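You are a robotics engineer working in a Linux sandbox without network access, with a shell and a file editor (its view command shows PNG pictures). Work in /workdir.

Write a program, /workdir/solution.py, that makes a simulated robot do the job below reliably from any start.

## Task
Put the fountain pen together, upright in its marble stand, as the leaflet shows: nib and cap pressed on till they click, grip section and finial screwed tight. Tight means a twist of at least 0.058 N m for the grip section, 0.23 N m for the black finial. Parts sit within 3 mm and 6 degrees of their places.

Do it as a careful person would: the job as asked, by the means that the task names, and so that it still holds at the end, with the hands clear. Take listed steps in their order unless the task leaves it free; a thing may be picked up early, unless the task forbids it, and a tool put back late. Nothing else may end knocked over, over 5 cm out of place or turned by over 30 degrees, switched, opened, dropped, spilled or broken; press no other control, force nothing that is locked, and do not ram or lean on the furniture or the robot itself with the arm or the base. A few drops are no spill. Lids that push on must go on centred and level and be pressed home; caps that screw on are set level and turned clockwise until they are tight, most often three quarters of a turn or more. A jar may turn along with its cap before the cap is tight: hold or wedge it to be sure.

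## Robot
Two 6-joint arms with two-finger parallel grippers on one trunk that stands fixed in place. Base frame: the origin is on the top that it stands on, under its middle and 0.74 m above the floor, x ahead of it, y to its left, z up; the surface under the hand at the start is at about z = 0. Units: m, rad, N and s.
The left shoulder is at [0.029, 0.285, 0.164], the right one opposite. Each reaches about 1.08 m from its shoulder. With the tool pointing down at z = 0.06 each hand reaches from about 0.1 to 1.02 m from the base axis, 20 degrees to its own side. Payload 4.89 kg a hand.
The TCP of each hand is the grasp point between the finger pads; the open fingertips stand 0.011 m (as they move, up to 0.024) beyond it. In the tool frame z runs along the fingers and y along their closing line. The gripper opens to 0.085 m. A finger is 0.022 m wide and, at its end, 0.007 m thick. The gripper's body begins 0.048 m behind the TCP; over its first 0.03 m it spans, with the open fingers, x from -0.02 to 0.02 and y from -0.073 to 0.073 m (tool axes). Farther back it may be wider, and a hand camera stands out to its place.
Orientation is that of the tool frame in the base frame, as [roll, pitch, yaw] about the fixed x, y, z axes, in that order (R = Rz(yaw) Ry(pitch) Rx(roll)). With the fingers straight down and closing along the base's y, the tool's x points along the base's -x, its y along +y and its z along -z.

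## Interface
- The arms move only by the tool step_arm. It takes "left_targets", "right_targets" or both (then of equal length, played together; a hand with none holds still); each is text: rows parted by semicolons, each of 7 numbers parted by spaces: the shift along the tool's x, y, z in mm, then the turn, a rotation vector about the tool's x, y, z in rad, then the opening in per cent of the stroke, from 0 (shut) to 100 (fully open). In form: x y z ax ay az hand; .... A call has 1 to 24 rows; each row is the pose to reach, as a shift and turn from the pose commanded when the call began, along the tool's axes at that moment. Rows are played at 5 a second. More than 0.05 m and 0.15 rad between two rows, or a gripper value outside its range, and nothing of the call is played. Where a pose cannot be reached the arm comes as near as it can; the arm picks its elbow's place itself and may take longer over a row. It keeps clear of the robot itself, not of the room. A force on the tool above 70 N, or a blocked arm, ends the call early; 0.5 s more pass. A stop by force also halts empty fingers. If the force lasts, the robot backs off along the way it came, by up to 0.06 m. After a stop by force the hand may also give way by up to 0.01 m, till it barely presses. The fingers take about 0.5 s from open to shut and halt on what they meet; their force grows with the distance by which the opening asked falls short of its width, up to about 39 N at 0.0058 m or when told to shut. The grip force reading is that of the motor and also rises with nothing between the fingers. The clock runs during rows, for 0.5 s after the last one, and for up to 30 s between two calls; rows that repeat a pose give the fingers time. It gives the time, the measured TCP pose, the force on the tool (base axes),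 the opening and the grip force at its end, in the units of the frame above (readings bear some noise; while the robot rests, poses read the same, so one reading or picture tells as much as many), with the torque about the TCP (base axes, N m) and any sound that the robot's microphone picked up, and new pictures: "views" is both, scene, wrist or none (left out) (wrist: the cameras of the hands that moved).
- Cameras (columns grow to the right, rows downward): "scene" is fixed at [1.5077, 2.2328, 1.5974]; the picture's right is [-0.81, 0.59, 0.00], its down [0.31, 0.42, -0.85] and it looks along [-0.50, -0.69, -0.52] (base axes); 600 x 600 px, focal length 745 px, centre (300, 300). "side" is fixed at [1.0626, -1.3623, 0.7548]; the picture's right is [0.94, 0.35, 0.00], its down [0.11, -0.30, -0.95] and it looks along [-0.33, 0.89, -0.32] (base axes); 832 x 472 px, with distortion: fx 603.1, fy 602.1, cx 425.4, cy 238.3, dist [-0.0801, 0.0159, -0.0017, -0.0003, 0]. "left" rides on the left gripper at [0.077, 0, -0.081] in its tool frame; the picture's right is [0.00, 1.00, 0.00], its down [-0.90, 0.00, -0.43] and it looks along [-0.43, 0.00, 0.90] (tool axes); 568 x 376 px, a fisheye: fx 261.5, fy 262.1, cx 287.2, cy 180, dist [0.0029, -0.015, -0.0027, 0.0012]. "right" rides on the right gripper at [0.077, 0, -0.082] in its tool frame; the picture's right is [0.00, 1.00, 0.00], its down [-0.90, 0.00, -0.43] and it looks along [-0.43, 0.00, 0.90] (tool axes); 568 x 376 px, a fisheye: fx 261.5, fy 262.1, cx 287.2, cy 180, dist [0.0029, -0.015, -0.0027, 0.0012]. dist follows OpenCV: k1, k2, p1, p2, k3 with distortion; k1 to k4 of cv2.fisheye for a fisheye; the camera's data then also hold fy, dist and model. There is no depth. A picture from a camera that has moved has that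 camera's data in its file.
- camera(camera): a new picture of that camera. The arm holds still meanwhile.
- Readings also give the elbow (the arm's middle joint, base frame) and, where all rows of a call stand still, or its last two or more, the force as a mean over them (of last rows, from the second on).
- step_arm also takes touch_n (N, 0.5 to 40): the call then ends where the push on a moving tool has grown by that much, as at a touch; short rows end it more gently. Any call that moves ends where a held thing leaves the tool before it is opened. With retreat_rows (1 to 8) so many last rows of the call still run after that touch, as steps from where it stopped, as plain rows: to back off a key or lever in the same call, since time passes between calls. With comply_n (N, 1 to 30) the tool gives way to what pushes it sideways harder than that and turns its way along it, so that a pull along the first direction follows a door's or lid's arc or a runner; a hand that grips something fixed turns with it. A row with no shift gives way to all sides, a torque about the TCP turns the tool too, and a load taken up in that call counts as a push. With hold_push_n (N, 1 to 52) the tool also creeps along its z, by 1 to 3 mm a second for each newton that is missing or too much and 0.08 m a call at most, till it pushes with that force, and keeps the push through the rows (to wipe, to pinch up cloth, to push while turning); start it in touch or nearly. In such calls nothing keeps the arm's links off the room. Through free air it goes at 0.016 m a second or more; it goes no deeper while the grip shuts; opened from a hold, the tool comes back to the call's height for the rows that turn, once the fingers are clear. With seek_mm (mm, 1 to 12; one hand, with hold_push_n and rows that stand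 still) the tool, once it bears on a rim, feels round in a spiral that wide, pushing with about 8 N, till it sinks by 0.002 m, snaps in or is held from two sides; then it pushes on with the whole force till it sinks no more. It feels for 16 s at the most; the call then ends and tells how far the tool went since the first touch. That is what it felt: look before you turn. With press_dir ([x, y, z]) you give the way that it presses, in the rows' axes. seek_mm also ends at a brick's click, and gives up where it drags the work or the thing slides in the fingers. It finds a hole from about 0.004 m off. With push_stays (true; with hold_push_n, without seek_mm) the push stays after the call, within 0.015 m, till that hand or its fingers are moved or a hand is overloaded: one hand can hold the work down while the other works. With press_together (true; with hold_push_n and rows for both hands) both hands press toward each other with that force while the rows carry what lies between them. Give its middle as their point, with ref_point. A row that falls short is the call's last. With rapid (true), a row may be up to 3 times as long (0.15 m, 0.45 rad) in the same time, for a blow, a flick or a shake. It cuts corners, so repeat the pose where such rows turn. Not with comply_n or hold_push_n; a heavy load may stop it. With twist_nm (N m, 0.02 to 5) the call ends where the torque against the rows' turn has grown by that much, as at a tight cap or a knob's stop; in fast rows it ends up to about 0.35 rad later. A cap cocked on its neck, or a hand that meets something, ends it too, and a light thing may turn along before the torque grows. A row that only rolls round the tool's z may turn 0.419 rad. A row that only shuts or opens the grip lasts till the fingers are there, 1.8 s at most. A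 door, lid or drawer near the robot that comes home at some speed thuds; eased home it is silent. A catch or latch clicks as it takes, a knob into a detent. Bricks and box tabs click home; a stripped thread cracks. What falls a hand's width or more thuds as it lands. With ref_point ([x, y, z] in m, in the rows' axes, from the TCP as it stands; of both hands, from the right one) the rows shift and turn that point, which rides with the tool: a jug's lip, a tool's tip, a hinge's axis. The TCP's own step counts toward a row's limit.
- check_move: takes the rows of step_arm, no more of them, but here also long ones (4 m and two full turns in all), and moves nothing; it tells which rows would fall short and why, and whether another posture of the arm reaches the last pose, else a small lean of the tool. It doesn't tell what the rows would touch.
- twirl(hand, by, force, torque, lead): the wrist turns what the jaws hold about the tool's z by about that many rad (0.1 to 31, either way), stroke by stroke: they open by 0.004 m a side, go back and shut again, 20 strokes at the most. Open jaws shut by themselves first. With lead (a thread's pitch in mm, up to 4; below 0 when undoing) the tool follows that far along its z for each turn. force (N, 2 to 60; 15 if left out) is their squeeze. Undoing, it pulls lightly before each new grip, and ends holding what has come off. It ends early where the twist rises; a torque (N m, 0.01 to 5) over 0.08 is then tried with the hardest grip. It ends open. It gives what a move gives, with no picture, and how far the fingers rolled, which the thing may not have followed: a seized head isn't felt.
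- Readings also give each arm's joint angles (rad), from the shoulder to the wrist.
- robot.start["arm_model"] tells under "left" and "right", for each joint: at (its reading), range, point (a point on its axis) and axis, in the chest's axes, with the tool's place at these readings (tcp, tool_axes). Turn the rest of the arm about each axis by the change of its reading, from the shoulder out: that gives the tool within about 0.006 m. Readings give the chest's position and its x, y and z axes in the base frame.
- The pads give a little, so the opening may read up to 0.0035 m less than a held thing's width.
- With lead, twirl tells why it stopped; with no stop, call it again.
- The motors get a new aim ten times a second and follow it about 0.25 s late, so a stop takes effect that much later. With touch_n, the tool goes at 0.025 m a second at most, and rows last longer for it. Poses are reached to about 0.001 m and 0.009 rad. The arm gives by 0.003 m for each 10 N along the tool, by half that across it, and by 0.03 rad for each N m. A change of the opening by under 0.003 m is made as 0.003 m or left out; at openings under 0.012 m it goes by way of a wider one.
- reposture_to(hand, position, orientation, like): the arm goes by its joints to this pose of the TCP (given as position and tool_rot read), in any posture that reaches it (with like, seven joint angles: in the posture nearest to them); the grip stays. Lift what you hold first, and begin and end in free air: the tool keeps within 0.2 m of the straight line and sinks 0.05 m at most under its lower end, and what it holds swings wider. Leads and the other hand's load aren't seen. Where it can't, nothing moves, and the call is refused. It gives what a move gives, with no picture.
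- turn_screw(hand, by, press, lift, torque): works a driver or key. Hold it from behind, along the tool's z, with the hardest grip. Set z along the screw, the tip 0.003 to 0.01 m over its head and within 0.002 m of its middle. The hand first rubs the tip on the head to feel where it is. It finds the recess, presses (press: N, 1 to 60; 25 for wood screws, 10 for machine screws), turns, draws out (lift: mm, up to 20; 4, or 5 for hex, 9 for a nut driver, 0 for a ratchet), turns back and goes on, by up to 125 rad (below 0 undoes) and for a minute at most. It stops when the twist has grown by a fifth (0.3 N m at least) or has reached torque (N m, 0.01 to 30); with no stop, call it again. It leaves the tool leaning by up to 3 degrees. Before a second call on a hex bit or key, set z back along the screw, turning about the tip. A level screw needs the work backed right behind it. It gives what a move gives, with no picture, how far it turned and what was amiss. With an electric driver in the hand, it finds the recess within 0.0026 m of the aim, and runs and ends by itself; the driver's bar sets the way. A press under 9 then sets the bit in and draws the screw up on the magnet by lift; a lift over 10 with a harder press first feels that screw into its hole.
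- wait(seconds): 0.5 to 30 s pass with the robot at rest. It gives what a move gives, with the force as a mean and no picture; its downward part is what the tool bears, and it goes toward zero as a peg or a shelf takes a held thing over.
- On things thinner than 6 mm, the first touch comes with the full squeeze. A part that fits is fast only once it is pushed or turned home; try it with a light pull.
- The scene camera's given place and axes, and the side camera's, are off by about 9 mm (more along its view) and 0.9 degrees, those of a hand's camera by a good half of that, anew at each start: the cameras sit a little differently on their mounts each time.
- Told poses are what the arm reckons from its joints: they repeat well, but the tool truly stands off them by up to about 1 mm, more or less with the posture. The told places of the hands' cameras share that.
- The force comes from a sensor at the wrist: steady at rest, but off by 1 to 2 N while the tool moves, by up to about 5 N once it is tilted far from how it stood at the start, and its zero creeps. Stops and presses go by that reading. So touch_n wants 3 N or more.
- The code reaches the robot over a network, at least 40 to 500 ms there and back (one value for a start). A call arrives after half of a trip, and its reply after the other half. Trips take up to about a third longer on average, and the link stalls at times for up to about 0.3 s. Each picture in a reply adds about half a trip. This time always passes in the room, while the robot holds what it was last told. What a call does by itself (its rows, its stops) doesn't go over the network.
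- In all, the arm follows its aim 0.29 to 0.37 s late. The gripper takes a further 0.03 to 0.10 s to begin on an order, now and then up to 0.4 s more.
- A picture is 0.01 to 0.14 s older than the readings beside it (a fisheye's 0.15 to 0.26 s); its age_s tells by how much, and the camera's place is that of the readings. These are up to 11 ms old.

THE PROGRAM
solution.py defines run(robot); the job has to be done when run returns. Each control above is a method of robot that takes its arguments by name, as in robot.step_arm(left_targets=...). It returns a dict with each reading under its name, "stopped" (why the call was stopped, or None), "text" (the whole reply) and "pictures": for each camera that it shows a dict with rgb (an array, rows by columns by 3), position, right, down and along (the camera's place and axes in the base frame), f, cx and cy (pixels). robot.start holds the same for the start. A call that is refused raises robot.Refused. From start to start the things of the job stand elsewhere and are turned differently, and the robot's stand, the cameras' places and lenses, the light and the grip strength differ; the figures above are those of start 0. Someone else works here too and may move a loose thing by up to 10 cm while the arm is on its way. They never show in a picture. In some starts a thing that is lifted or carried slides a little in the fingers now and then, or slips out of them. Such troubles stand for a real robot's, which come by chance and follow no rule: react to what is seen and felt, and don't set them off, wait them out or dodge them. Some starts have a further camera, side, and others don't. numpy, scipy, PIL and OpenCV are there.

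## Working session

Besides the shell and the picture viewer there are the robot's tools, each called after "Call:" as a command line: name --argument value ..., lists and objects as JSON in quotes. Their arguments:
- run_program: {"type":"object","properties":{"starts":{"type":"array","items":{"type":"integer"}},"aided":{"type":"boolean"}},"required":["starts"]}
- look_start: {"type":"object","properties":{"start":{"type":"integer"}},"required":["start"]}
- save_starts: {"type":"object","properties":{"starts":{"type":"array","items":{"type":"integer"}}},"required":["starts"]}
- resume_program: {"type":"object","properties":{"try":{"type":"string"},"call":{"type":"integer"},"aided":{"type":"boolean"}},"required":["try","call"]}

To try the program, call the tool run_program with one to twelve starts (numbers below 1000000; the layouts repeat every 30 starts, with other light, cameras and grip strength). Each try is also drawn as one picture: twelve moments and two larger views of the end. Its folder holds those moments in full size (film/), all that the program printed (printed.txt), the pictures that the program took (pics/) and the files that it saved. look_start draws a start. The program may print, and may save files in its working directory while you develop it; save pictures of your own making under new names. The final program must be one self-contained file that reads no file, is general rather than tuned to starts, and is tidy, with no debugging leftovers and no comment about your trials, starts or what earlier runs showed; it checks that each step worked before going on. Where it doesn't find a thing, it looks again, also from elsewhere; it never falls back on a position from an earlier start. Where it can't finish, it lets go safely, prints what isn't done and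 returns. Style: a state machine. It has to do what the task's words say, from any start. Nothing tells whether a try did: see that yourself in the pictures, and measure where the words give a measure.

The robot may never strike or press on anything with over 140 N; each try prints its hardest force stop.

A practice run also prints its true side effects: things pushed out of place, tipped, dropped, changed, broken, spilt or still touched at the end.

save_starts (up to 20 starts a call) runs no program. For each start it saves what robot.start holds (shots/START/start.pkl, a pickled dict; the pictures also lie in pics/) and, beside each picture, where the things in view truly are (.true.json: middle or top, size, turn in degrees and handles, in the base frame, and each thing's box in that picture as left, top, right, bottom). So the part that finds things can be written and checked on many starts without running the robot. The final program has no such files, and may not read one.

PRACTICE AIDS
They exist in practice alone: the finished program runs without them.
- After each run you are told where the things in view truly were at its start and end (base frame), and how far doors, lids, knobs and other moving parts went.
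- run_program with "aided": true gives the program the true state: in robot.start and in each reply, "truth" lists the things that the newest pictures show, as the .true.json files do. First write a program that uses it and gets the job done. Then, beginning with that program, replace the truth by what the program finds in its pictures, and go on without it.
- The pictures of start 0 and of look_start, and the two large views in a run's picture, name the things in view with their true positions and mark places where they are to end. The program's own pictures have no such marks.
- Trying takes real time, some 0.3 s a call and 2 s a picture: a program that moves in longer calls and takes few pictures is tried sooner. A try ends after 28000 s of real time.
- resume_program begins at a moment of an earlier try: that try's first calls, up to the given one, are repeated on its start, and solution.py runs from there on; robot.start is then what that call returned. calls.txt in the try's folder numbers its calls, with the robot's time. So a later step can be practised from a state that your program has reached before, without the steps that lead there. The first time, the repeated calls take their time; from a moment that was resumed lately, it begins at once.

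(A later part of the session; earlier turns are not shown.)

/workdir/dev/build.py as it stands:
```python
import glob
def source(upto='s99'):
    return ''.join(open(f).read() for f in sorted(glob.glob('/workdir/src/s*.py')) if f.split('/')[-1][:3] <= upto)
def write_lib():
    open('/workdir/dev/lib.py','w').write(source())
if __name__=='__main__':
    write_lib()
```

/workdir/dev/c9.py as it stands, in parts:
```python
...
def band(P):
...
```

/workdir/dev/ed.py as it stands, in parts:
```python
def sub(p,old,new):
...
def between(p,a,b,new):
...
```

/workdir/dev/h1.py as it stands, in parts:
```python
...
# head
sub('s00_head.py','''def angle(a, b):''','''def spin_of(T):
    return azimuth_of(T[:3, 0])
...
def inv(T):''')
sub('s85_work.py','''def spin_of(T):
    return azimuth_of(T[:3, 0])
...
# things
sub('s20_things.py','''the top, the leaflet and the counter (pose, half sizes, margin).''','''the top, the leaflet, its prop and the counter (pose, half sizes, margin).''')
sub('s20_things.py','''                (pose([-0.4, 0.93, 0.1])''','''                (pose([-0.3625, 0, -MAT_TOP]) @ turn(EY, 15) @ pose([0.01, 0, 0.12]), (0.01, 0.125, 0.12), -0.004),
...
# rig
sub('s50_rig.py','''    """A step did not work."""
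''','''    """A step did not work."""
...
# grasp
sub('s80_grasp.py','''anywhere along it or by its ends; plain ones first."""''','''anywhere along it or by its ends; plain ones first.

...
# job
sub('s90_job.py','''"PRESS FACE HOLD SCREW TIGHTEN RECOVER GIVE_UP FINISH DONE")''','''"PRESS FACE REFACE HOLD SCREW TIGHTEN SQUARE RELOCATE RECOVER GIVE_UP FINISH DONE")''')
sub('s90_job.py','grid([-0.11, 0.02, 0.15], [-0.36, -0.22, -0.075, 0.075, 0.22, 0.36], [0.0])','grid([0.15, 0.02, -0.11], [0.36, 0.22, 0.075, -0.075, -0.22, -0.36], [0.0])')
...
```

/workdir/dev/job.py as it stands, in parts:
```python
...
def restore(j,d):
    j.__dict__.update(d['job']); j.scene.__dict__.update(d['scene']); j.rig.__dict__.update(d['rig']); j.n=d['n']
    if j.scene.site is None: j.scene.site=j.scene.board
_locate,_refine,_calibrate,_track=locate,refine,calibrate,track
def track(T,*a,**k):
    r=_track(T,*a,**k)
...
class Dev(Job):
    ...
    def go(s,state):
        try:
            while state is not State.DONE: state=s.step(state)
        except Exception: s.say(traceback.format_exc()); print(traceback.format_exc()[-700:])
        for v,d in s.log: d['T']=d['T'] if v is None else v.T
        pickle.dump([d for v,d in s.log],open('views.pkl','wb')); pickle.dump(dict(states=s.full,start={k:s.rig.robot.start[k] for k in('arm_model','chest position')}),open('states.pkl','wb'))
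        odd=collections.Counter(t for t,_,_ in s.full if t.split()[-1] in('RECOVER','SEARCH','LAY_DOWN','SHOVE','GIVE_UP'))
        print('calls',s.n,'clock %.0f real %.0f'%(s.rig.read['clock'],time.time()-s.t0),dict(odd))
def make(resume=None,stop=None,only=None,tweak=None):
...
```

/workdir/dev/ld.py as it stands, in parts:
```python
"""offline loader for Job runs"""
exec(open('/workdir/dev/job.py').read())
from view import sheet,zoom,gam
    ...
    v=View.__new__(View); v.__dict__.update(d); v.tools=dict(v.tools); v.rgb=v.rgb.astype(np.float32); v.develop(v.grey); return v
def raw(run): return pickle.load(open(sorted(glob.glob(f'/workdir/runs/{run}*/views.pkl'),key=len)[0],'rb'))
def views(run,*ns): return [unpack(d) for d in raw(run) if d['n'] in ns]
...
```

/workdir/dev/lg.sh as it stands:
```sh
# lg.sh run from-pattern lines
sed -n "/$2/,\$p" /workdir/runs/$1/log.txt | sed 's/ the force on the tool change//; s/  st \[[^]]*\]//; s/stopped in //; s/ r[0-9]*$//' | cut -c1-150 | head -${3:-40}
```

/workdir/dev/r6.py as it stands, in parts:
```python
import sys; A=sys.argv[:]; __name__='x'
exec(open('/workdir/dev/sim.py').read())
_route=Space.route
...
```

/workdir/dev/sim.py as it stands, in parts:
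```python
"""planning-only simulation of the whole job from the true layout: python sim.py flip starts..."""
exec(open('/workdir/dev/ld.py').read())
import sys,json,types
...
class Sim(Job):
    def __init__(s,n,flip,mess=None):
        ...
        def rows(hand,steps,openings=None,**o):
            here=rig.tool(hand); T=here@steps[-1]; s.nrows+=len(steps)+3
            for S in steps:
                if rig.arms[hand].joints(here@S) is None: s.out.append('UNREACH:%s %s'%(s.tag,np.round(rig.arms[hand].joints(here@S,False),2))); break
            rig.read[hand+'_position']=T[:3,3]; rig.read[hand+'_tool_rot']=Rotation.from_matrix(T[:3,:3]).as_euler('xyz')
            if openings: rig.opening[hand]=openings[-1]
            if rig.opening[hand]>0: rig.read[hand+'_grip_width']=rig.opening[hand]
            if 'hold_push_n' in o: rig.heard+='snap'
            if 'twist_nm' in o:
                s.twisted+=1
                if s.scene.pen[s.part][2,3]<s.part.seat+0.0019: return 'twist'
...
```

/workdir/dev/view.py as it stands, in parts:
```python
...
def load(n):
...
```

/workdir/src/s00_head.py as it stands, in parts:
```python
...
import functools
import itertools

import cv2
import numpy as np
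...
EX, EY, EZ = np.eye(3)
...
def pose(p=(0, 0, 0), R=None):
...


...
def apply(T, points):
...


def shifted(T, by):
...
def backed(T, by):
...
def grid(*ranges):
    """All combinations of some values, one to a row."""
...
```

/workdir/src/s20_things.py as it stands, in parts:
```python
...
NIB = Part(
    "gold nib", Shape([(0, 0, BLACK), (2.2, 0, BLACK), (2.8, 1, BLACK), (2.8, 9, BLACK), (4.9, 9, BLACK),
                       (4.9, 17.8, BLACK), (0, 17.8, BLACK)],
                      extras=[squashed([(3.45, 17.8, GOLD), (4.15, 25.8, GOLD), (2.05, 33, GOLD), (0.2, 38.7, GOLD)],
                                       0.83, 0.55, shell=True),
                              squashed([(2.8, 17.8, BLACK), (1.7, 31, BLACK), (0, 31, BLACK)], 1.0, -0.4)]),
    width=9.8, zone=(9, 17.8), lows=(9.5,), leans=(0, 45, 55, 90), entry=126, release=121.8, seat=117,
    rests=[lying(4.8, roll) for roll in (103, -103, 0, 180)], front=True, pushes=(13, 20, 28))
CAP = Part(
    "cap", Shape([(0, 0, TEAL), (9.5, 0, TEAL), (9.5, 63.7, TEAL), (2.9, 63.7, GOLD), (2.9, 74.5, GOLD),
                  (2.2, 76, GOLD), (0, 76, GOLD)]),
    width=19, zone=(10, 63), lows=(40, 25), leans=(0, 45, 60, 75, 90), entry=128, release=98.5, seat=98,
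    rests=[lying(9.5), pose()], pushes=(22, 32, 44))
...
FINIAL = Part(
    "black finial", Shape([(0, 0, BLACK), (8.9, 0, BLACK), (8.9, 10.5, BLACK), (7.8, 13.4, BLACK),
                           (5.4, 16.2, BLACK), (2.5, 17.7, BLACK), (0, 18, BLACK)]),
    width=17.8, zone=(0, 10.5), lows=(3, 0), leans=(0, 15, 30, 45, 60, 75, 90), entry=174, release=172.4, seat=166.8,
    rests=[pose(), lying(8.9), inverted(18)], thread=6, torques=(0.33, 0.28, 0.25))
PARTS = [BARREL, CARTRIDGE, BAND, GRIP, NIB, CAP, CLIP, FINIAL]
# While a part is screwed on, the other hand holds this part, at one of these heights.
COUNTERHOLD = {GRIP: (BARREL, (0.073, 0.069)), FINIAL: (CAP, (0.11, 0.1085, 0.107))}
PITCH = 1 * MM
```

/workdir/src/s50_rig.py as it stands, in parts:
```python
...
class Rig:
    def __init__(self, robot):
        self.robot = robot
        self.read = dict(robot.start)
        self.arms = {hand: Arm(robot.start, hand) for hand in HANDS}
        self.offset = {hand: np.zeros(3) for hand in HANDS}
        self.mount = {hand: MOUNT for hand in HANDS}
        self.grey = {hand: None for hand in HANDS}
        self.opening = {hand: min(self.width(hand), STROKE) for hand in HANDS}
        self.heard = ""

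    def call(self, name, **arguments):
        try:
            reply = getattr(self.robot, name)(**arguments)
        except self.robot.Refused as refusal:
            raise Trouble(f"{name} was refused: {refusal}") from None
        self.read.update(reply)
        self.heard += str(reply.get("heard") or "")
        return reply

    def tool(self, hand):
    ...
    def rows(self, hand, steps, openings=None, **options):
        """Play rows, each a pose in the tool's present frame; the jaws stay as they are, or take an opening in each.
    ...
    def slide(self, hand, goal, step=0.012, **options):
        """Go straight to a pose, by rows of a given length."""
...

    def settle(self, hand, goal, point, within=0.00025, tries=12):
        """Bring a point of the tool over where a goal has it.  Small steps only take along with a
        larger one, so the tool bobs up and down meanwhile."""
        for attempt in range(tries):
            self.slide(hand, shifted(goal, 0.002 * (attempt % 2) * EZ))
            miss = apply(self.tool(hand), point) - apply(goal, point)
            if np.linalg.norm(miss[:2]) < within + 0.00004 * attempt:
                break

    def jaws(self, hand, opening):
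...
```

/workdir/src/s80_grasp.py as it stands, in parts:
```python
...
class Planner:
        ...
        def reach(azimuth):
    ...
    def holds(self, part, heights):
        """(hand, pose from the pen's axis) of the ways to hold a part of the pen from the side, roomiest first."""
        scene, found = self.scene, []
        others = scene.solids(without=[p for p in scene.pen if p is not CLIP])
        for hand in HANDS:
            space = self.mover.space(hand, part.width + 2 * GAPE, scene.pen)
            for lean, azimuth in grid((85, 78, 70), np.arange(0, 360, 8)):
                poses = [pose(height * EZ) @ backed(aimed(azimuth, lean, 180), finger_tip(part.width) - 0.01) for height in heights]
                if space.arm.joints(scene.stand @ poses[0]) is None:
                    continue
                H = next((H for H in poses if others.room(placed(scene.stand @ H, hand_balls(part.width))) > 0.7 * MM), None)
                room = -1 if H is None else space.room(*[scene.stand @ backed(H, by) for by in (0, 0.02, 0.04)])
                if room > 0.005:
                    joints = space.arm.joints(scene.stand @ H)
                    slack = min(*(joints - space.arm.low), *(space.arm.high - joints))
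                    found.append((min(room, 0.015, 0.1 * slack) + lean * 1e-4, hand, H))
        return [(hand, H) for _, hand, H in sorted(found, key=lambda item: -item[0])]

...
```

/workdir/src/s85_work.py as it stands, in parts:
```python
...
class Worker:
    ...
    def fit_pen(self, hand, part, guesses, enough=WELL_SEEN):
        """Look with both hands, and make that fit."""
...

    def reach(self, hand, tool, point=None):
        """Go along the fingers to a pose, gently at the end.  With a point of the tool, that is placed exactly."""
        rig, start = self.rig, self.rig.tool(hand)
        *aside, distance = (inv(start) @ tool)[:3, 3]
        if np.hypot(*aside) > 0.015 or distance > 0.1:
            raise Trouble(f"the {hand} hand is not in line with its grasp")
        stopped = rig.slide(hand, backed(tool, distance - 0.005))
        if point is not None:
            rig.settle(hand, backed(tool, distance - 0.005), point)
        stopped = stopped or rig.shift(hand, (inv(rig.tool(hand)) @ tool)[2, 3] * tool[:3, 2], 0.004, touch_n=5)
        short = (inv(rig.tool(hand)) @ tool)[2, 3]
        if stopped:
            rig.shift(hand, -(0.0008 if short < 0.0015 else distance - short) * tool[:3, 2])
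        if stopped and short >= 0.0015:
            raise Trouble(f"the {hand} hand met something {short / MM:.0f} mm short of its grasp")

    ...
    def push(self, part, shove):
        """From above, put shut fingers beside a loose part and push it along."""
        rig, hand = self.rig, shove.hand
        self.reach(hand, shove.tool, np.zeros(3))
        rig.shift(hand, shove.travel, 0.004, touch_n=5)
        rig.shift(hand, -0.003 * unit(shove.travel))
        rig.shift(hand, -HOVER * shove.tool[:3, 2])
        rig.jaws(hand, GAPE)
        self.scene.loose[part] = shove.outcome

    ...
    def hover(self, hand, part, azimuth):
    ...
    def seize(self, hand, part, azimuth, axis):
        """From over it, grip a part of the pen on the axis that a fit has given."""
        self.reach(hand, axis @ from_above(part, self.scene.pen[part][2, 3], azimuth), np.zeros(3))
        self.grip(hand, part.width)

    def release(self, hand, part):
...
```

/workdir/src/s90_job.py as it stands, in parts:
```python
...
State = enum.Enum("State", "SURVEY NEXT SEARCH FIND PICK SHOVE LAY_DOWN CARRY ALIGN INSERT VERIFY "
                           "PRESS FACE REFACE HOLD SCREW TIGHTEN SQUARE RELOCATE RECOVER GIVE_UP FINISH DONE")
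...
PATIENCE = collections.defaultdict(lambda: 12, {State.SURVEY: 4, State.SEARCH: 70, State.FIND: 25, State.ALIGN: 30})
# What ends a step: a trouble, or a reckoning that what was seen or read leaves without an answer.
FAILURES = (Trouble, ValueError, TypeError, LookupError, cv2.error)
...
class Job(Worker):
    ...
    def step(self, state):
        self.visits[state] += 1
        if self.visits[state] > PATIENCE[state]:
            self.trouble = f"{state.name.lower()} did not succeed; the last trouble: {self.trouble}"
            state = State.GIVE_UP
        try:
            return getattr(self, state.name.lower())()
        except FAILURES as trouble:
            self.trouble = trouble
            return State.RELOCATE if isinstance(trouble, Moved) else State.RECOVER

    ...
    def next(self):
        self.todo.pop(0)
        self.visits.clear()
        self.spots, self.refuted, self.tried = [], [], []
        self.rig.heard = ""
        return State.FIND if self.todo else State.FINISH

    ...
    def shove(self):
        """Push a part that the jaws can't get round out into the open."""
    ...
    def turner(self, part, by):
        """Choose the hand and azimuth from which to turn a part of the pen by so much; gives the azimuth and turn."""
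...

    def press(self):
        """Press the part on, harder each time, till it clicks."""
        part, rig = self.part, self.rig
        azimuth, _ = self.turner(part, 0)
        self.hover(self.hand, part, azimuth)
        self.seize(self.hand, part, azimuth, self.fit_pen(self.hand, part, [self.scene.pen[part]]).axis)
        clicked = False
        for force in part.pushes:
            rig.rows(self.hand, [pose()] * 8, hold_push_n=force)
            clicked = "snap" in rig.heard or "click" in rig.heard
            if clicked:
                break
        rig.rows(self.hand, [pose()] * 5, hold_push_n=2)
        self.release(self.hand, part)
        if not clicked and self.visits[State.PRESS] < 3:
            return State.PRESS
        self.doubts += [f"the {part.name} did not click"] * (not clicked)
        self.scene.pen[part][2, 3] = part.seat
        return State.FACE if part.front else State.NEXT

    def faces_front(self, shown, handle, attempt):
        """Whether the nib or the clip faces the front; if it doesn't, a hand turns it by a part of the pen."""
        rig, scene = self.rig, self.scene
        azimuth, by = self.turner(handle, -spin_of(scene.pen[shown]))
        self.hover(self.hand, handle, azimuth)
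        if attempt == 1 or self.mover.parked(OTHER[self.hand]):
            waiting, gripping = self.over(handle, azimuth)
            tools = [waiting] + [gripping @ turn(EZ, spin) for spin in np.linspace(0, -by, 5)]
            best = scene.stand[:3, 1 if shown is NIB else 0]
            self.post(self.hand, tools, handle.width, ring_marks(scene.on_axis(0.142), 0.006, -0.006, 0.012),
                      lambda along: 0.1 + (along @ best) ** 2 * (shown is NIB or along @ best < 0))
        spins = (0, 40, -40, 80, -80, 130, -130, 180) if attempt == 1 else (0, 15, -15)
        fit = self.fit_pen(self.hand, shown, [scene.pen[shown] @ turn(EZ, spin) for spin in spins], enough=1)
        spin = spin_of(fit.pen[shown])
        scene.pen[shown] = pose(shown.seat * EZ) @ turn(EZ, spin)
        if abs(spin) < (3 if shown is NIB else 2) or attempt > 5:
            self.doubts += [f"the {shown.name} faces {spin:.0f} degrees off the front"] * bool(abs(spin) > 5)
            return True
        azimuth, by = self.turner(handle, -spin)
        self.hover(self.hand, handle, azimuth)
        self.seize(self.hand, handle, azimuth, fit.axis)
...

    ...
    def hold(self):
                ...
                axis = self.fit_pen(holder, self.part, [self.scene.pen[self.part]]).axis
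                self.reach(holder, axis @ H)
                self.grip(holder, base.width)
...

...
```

View /workdir/tmp/a.png

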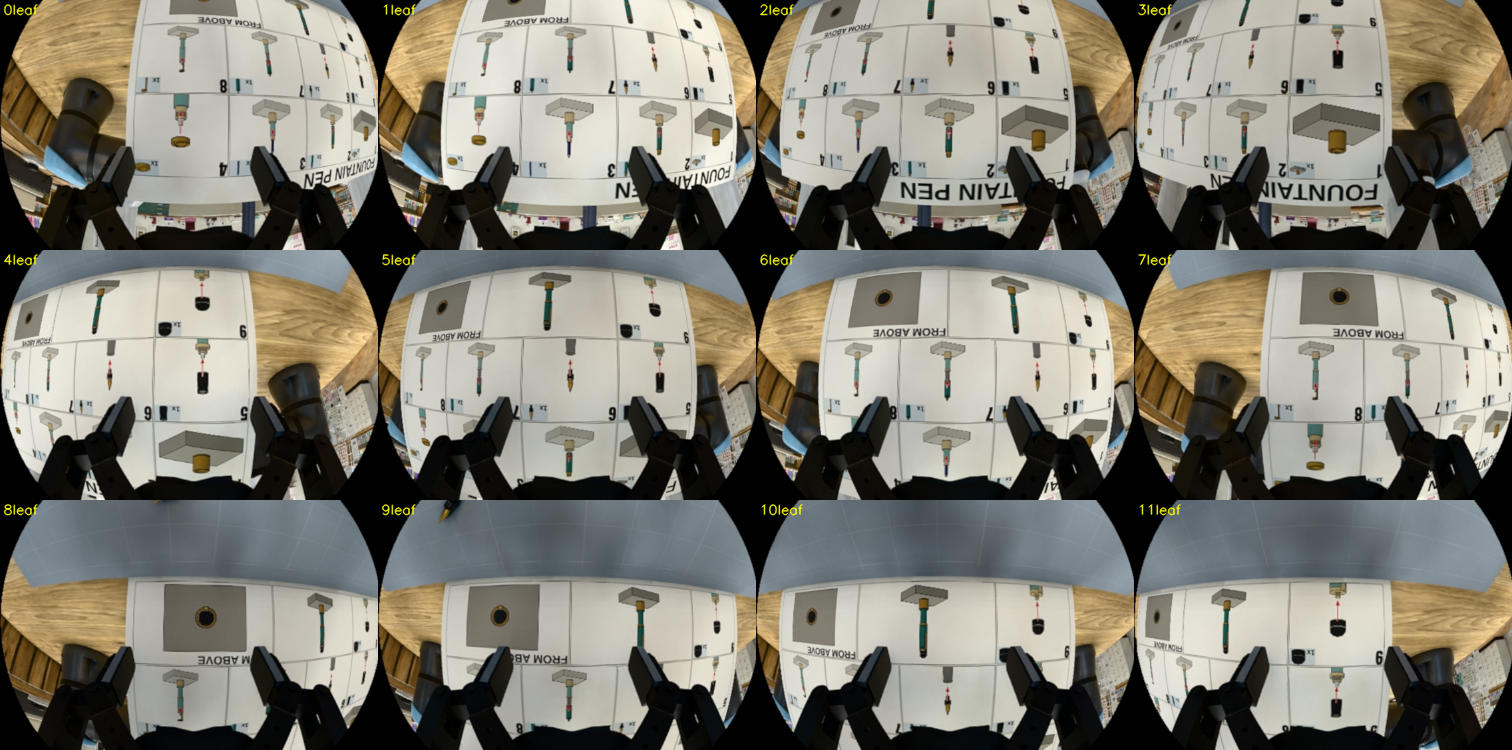

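```bash
cd /workdir/dev; cat > ../tmp/e1.py <<'EOF'
from ed import *
sub('s20_things.py','FINIAL: (CAP, (0.11, 0.1085, 0.107))}','FINIAL: (CAP, (0.116, 0.11))}')
sub('s20_things.py','# While a part is screwed on, the other hand holds this part, at one of these heights.',
    '# While a part is screwed on, the other hand holds this part, at one of these heights, clear of the band.')
sub('s20_things.py','lows=(9.5,), leans=(0, 45, 55, 90), entry=126','lows=(12, 9.5), leans=(0, 45, 55, 90), entry=126')
sub('s80_grasp.py','''            for lean, azimuth in grid((85, 78, 70), np.arange(0, 360, 8)):''','''            for lean, azimuth in grid((90, 85, 78), np.arange(0, 360, 8)):''')
sub('s80_grasp.py','''found.append((min(room, 0.015, 0.1 * slack) + lean * 1e-4, hand, H))''','''found.append((min(room, 0.015, 0.1 * slack) + lean * 1e-4 + 0.005 * (H is poses[0]), hand, H))''')
# sounds
sub('s00_head.py','import itertools\n','import itertools\nimport re\n')
sub('s50_rig.py','''        self.heard = ""

    def call''','''        self.heard = None       # the last sound of a click fit: "snap" as it goes home, "pop" as it comes apart

    def call''')
sub('s50_rig.py','''        self.heard += str(reply.get("heard") or "")
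''','''        self.heard = [self.heard, *re.findall("snap|pop", str(reply.get("heard")))][-1]
''')
sub('s50_rig.py','''    def settle(self, hand, goal, point, within=0.00025, tries=12):
        """Bring a point of the tool over where a goal has it.  Small steps only take along with a
        larger one, so the tool bobs up and down meanwhile."""
        for attempt in range(tries):
            self.slide(hand, shifted(goal, 0.002 * (attempt % 2) * EZ))
            miss = apply(self.tool(hand), point) - apply(goal, point)
            if np.linalg.norm(miss[:2]) < within + 0.00004 * attempt:
                break
''','''    def settle(self, hand, goal, point, back=EZ):
        """Bring a point of the tool into line with where a goal has it.  Small steps only take along
        with a larger one, so the tool bobs back and forth on that line meanwhile."""
        for attempt in range(12):
            self.slide(hand, shifted(goal, 0.002 * (attempt % 2) * back))
            miss = apply(self.tool(hand), point) - apply(goal, point)
            if np.linalg.norm(np.cross(miss, back)) < 0.00025 + 0.00004 * attempt:
                break
''')
sub('s85_work.py','''    def reach(self, hand, tool, point=None):
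        """Go along the fingers to a pose, gently at the end.  With a point of the tool, that is placed exactly."""''',
'''    def reach(self, hand, tool, exactly=False):
        """Go along the fingers to a pose, gently at the end."""''')
sub('s85_work.py','''        if point is not None:
            rig.settle(hand, backed(tool, distance - 0.005), point)
''','''        if exactly:
            rig.settle(hand, backed(tool, distance - 0.005), np.zeros(3), -tool[:3, 2])
''')
sub('s85_work.py','self.reach(hand, shove.tool, np.zeros(3))','self.reach(hand, shove.tool, exactly=True)')
sub('s85_work.py','self.scene.pen[part][2, 3], azimuth), np.zeros(3))','self.scene.pen[part][2, 3], azimuth), exactly=True)')
sub('s90_job.py','self.reach(holder, axis @ H)','self.reach(holder, axis @ H, exactly=True)')
sub('s90_job.py','''        self.rig.heard = ""
''','''        self.rig.heard = None
''')
sub('s90_job.py','''        self.visits[state] += 1
        if self.visits''','''        if self.rig.heard == "pop" and state in AFTER_FASTENING and self.visits[State.PRESS] < 4:
            state = State.PRESS
        self.visits[state] += 1
        if self.visits''')
sub('s90_job.py','''# What ends a step''','''# Before these states, a click fit that has been heard to come apart is pressed home again.
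AFTER_FASTENING = (State.FACE, State.SQUARE, State.NEXT)
# What ends a step''')
between('s90_job.py','    def press(self):','    def faces_front','''    def press(self):
        """Press the nib or the cap on, harder each time, till it clicks; through the part on top, if that is another."""
        part, rig = self.part, self.rig
        fitted = CAP if CAP in self.scene.pen else NIB
        azimuth, _ = self.turner(part, 0)
        self.hover(self.hand, part, azimuth)
        self.seize(self.hand, part, azimuth, self.fit_pen(self.hand, part, [self.scene.pen[part]]).axis)
        for force in fitted.pushes:
            rig.rows(self.hand, [pose()] * 8, hold_push_n=force)
            if rig.heard == "snap":
                break
        rig.rows(self.hand, [pose()] * 5, hold_push_n=2)
        self.release(self.hand, part)
        if rig.heard != "snap" and self.visits[State.PRESS] < 4:
            return State.PRESS
        self.doubts += [f"the {fitted.name} did not click"] * (rig.heard != "snap")
        self.scene.pen[part][2, 3] = part.seat
        return State.FACE if part.front else State.SQUARE if part is FINIAL else State.NEXT

''')
sub('/workdir/dev/sim.py',"rig.heard+='snap'","rig.heard='snap'")
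sub('/workdir/dev/job.py',"""        pickle.dump([d for v,d in s.log],open('views.pkl','wb'));""","""        D=[d for v,d in s.log]
        for k in range(0,len(D),40): pickle.dump(D[k:k+40],open('views%02d.pkl'%(k//40),'wb'))
        pickle.dump([{k:d[k] for k in('n','tag','hand','truth')} for d in D],open('truths.pkl','wb'))
       """)
sub('/workdir/dev/job.py',"    if j.scene.site is None: j.scene.site=j.scene.board\n","    if j.scene.site is None: j.scene.site=j.scene.board\n    j.rig.heard=[None,*re.findall('snap|pop',str(j.rig.heard))][-1]\n")
sub('/workdir/dev/ld.py',"""def raw(run): return pickle.load(open(sorted(glob.glob(f'/workdir/runs/{run}*/views.pkl'),key=len)[0],'rb'))""",
"""def raw(run): return [d for f in sorted(glob.glob(sorted(glob.glob(f'/workdir/runs/{run}*'),key=len)[0]+'/views*.pkl')) for d in pickle.load(open(f,'rb'))]""")
for f in ('rel','yaws','moved'):
    s=open(f+'.py').read(); open(f+'.py','w').write(s.replace('views.pkl','truths.pkl'))
EOF
PYTHONPATH=. python ../tmp/e1.py; cat moved.py; grep -n "heard" job.py | cut -c1-160; grep -n "settle\|\.reach(" ../src/*.py; bash runsim.sh 0 "0 3 8" "5 12 20"
```

```text
import pickle,sys,glob,numpy as np
for run in sys.argv[1:]:
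    V=pickle.load(open(glob.glob(f'/workdir/runs/{run}/truths.pkl')[0],'rb')); last={}; out=[]
    for d in V:
        for t in d['truth'] or []:
            if t['name'] in('fountain pen leaflet','fountain pen board','marble pen stand'):
                k=(*t['centre'][:2],t['yaw'])
                if t['name'] in last and k!=last[t['name']][0]: out.append('%s #%d-%d %s %s'%(t['name'][-7:],last[t['name']][1],d['n'],d['tag'],k))
                last[t['name']]=k,d['n']
    print(run,' | '.join(out))
16:        scene=dict(j.scene.__dict__),rig={k:v for k,v in j.rig.__dict__.items() if k in('offset','mount','grey','opening','heard')},n=j.n)
23:    j.rig.heard=[None,*re.findall('snap|pop',str(j.rig.heard))][-1]
47:            if r.get('stopped') or r.get('heard'):
49:                s.say('  #%d %s %s F%s T%s w%.1f'%(s.n,(r.get('stopped') or '')[:60],r.get('heard') or '',r[h+'_contact_force'],r[h+'_wrist_torque'],r[h+'_gr
../src/s50_rig.py:83:        """Move by a vector from the commanded pose, so that a settled aim is kept."""
../src/s50_rig.py:91:    def settle(self, hand, goal, point, back=EZ):
../src/s70_find.py:214:def settled(part, T, board):
../src/s70_find.py:275:            seen[part] = merit, settled(part, T, scene.board)
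../src/s85_work.py:97:            rig.settle(hand, backed(tool, distance - 0.005), np.zeros(3), -tool[:3, 2])
../src/s85_work.py:114:        self.reach(hand, P @ inv(hold))
../src/s85_work.py:136:        self.reach(hand, shove.tool, exactly=True)
../src/s85_work.py:173:        self.reach(hand, axis @ from_above(part, self.scene.pen[part][2, 3], azimuth), exactly=True)
../src/s90_job.py:221:        rig.settle(hand, tool_at(part.entry + 0.003), fit.hold[:3, 3])
../src/s90_job.py:348:                self.reach(holder, axis @ H, exactly=True)
0 |rrel R0 a16/78 |idge R0 a11/78 |band R0 a13/96 |tion R90 a11/101 |nib R45 a25/75 p25/65 f11/88 |cap L45 a11/84 p11/99 |clip R70 a11/89 f10/125 |nial L0 a11/97 r10/111 s10/112 rows 3349 43s
3 |rrel L0 a20/72 |idge R0 a11/75 |band R0 a11/101 |tion L90 a11/85 |nib L90 a11/95 f20/90 |cap L45 a11/67 |clip L45 a20/107 f19/103 |nial L0 a11/81 r9/81 s10/119 rows 3359 83s
8 |rrel L0 a16/78 |idge R0 a11/84 |band R0 a11/88 |tion R90 a11/94 |nib R90 a11/83 f11/78 |cap L75 a11/94 p11/80 |clip R45 a11/111 f19/116 |nial L0 a11/97 r10/120 s10/121 rows 3446 38s
5 |rrel R0 a16/78 |idge R15 a11/88 |band R0 a11/101 |tion L90 a16/101 |nib L45 a11/104 f20/90 |cap L75 a11/81 |clip L70 a16/119 f23/77 |nial L0 a20/94 r19/101 s10/121 rows 3461 69s
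12 |rrel L0 a16/78 |idge R0 a20/72 |band R0 a20/62 |tion R90 a11/88 |nib R~ R90 a11/89 f20/90 |cap R60 a13/81 |clip R90 a11/100 f23/77 |nial R~ L0 a11/88 r10/122 s10/121 rows 4001 95s
20 |rrel R0 a16/78 |idge R15 a11/88 |band R0 a11/101 |tion L45 a13/99 |nib L90 a11/91 f20/90 |cap L60 a16/87 |clip L45 a11/97 f23/90 |nial R0 a11/94 r10/120 s10/121 rows 3426 59s
```

```bash
cd /workdir
cat > solution.py <<'EOF'
exec(open('/workdir/dev/job.py').read())
run=make(resume=('052_start55',532))
EOF
```

```text
(no output)
```

Call:
resume_program --try "052_start55" --call 532 --aided true

```text
start 55: the program ran to its end; ended at 1418 s after 105 calls; force stops 0; side effects: none; picture: runs/053_start55/film.png
truly, at the start (base frame, m): pen barrel middle [0.545, -0.07, 0.053], turned 90.0 degrees; ink cartridge middle [0.545, -0.15, 0.05], turned 90.0 degrees; gold band middle [0.445, -0.07, 0.024], turned 90.0 degrees; pocket clip middle [0.634, -0.019, 0.008], turned -76.0 degrees; grip section middle [0.611, 0.037, 0.016], turned 87.0 degrees; gold nib middle [0.422, 0.326, 0.014], turned 9.0 degrees; teal pen cap middle [0.372, 0.214, 0.019], turned 76.0 degrees; black finial middle [0.37, -0.012, 0.018], turned 72.0 degrees; marble pen stand middle [0.455, 0.05, 0.035], turned 90.0 degrees; fountain pen board middle [0.465, 0.05, 0.03], turned 90.0 degrees; fountain pen leaflet middle [0.189, 0.05, 0.133], turned 90.0 degrees
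truly, at the end (base frame, m): pen barrel middle [0.455, 0.05, 0.075], turned -161.0 degrees; ink cartridge middle [0.455, 0.05, 0.084], turned -160.0 degrees; gold band middle [0.455, 0.05, 0.104], turned -161.0 degrees; pocket clip middle [0.457, 0.05, 0.154], turned 90.0 degrees; grip section middle [0.455, 0.05, 0.121], turned 63.0 degrees; teal pen cap middle [0.455, 0.05, 0.145], turned -157.0 degrees; black finial middle [0.455, 0.05, 0.185], turned 75.0 degrees
The pen is put together.
calls 637 clock 1418 real 928 {}
```

```bash
cd /workdir; bash dev/lg.sh 053_start55 "^nial TIGHTEN" 20; cat > solution.py <<'EOF'
exec(open('/workdir/dev/job.py').read())
run=make(resume=('052_start55',522))
EOF
```

```text
nial TIGHTEN #594 t1340
  #595 row 13 (left hand): the torque grew by the amount  F[-0.7, -0.7, 0.3] T[0.15, -0.11, -0.14] w18.1
nial SQUARE #600 t1353
  fit #603 0.73/75 all 0.81 [  0.1   0.  167. ] tilt 0.5 spin -0 TRUE z168 t0 y-12.0
  #617  snap F[-0.4, 0.1, 31.2] T[0.01, 0.04, 0.03] w18.1
nial SQUARE #620 t1378
  fit #624 0.87/140 all 0.84 [ -0.2  -0.3 162. ] tilt 0.2 spin 3 TRUE z122 t0 y2.0
nial SQUARE #632 t1404
  fit #635 0.87/138 all 0.84 [ -0.2  -0.  162. ] tilt 0.3 spin -1 TRUE z122 t0 y0.0
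nial NEXT #635 t1406
 FINISH #635 t1406
```

Call:
resume_program --try "052_start55" --call 522 --aided true

```text
start 55: the program ran to its end; ended at 1394 s after 100 calls; force stops 0; side effects: none; picture: runs/054_start55/film.png
truly, at the start (base frame, m): pen barrel middle [0.545, -0.07, 0.053], turned 90.0 degrees; ink cartridge middle [0.545, -0.15, 0.05], turned 90.0 degrees; gold band middle [0.445, -0.07, 0.024], turned 90.0 degrees; pocket clip middle [0.634, -0.019, 0.008], turned -76.0 degrees; grip section middle [0.611, 0.037, 0.016], turned 87.0 degrees; gold nib middle [0.422, 0.326, 0.014], turned 9.0 degrees; teal pen cap middle [0.372, 0.214, 0.019], turned 76.0 degrees; black finial middle [0.37, -0.012, 0.018], turned 72.0 degrees; marble pen stand middle [0.455, 0.05, 0.035], turned 90.0 degrees; fountain pen board middle [0.465, 0.05, 0.03], turned 90.0 degrees; fountain pen leaflet middle [0.189, 0.05, 0.133], turned 90.0 degrees
truly, at the end (base frame, m): pen barrel middle [0.455, 0.05, 0.075], turned -157.0 degrees; ink cartridge middle [0.455, 0.049, 0.084], turned -156.0 degrees; gold band middle [0.455, 0.05, 0.104], turned -157.0 degrees; pocket clip middle [0.457, 0.049, 0.154], turned 90.0 degrees; grip section middle [0.455, 0.05, 0.121], turned 67.0 degrees; teal pen cap middle [0.456, 0.05, 0.145], turned -158.0 degrees; black finial middle [0.456, 0.05, 0.185], turned 78.0 degrees
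The pen is put together.
calls 622 clock 1394 real 717 {}
```

```bash
cd /workdir; bash dev/lg.sh 054_start55 "^nial HOLD" 20; cat src/s10_shape.py | head -30
```

```text
nial HOLD #522 t1187
  fit #529 0.77/96 all 0.83 [ -0.1  -0.  172.9] tilt 0.4 spin 0 TRUE z173 t0 y-18.0
nial SCREW #533 t1214
  fit #535 0.64/69 all 0.77 [ -1.1   0.8 172.5] tilt 0.2 spin 0 TRUE z173 t0 y-18.0
nial SCREW #559 t1264
  fit #561 0.73/78 all 0.78 [ -0.8   0.6 170.3] tilt 0.2 spin 0 TRUE z171 t1 y-100.0
nial SCREW #577 t1303
  fit #579 0.61/67 all 0.73 [  0.1   0.2 166.8] tilt 0.7 spin -0 TRUE z169 t1 y-181.0
  #596 row 4 (left hand): the torque grew by the amount   F[0.4, -0.9, 0.3] T[0.04, 0.01, -0.11] w18.5
nial TIGHTEN #597 t1338
  #598 row 14 (left hand): the torque grew by the amount  F[-0.1, -0.5, 1.0] T[0.06, -0.13, -0.1] w18.1
nial SQUARE #603 t1351
  fit #607 0.89/120 all 0.83 [ -0.4  -0.3 162.2] tilt 0.2 spin -5 TRUE z122 t0 y-5.0
nial SQUARE #617 t1380
  fit #620 0.84/156 all 0.82 [ -0.3  -0.3 162. ] tilt 0.2 spin -1 TRUE z122 t0 y0.0
nial NEXT #620 t1381
 FINISH #620 t1381


# ---------------------------------------------------------------------------
# Shapes: turned profiles and boxes, each face with its material
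# ---------------------------------------------------------------------------

VOID, MAT, GOLD, TEAL, BLACK, WOOD, BLUE, WHITE, PAD, DIM = range(10)
# Colours relative to the mat's.  Nothing is assumed about VOID; DIM faces give no edges.
COLOURS = np.array([[1, 1, 1], [1, 1, 1], [1.4, 1.0, 0.2], [0.15, 0.85, 0.7], [0.2, 0.18, 0.18],
                    [1.5, 1.05, 0.62], [0.2, 0.2, 0.7], [1.7, 1.5, 1.3], [0.2, 0.17, 0.15], [1, 1, 1]])
BOX_EDGES = [(axis, np.roll([0, a, b], axis)) for axis in range(3) for a in (-1, 1) for b in (-1, 1)]


class Shape:
    """profile: (radius, height, material up to the next point) about z.
    boxes: (x0, x1, y0, y1, z0, z1, material).  All in millimetres.
    extras: further (shape, pose) pairs; these poses may also squash.
    shell: only the half of the profile toward x is there, and it is dark inside."""

    def __init__(self, profile=(), boxes=(), extras=(), shell=False):
        self.shell = shell
        profile = np.array(profile, float).reshape(-1, 3)
        boxes = np.array(boxes, float).reshape(-1, 7)
        self.rz = profile[:, :2] * MM
        self.ring_material = profile[:-1, 2].astype(int)
        self.low = np.minimum(boxes[:, 0:6:2], boxes[:, 1:6:2]) * MM
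        self.high = np.maximum(boxes[:, 0:6:2], boxes[:, 1:6:2]) * MM
        self.box_material = boxes[:, 6].astype(int)
        self.extras = [(shape, T, np.linalg.inv(T)) for shape, T in extras]
        r, z = self.rz.T
```

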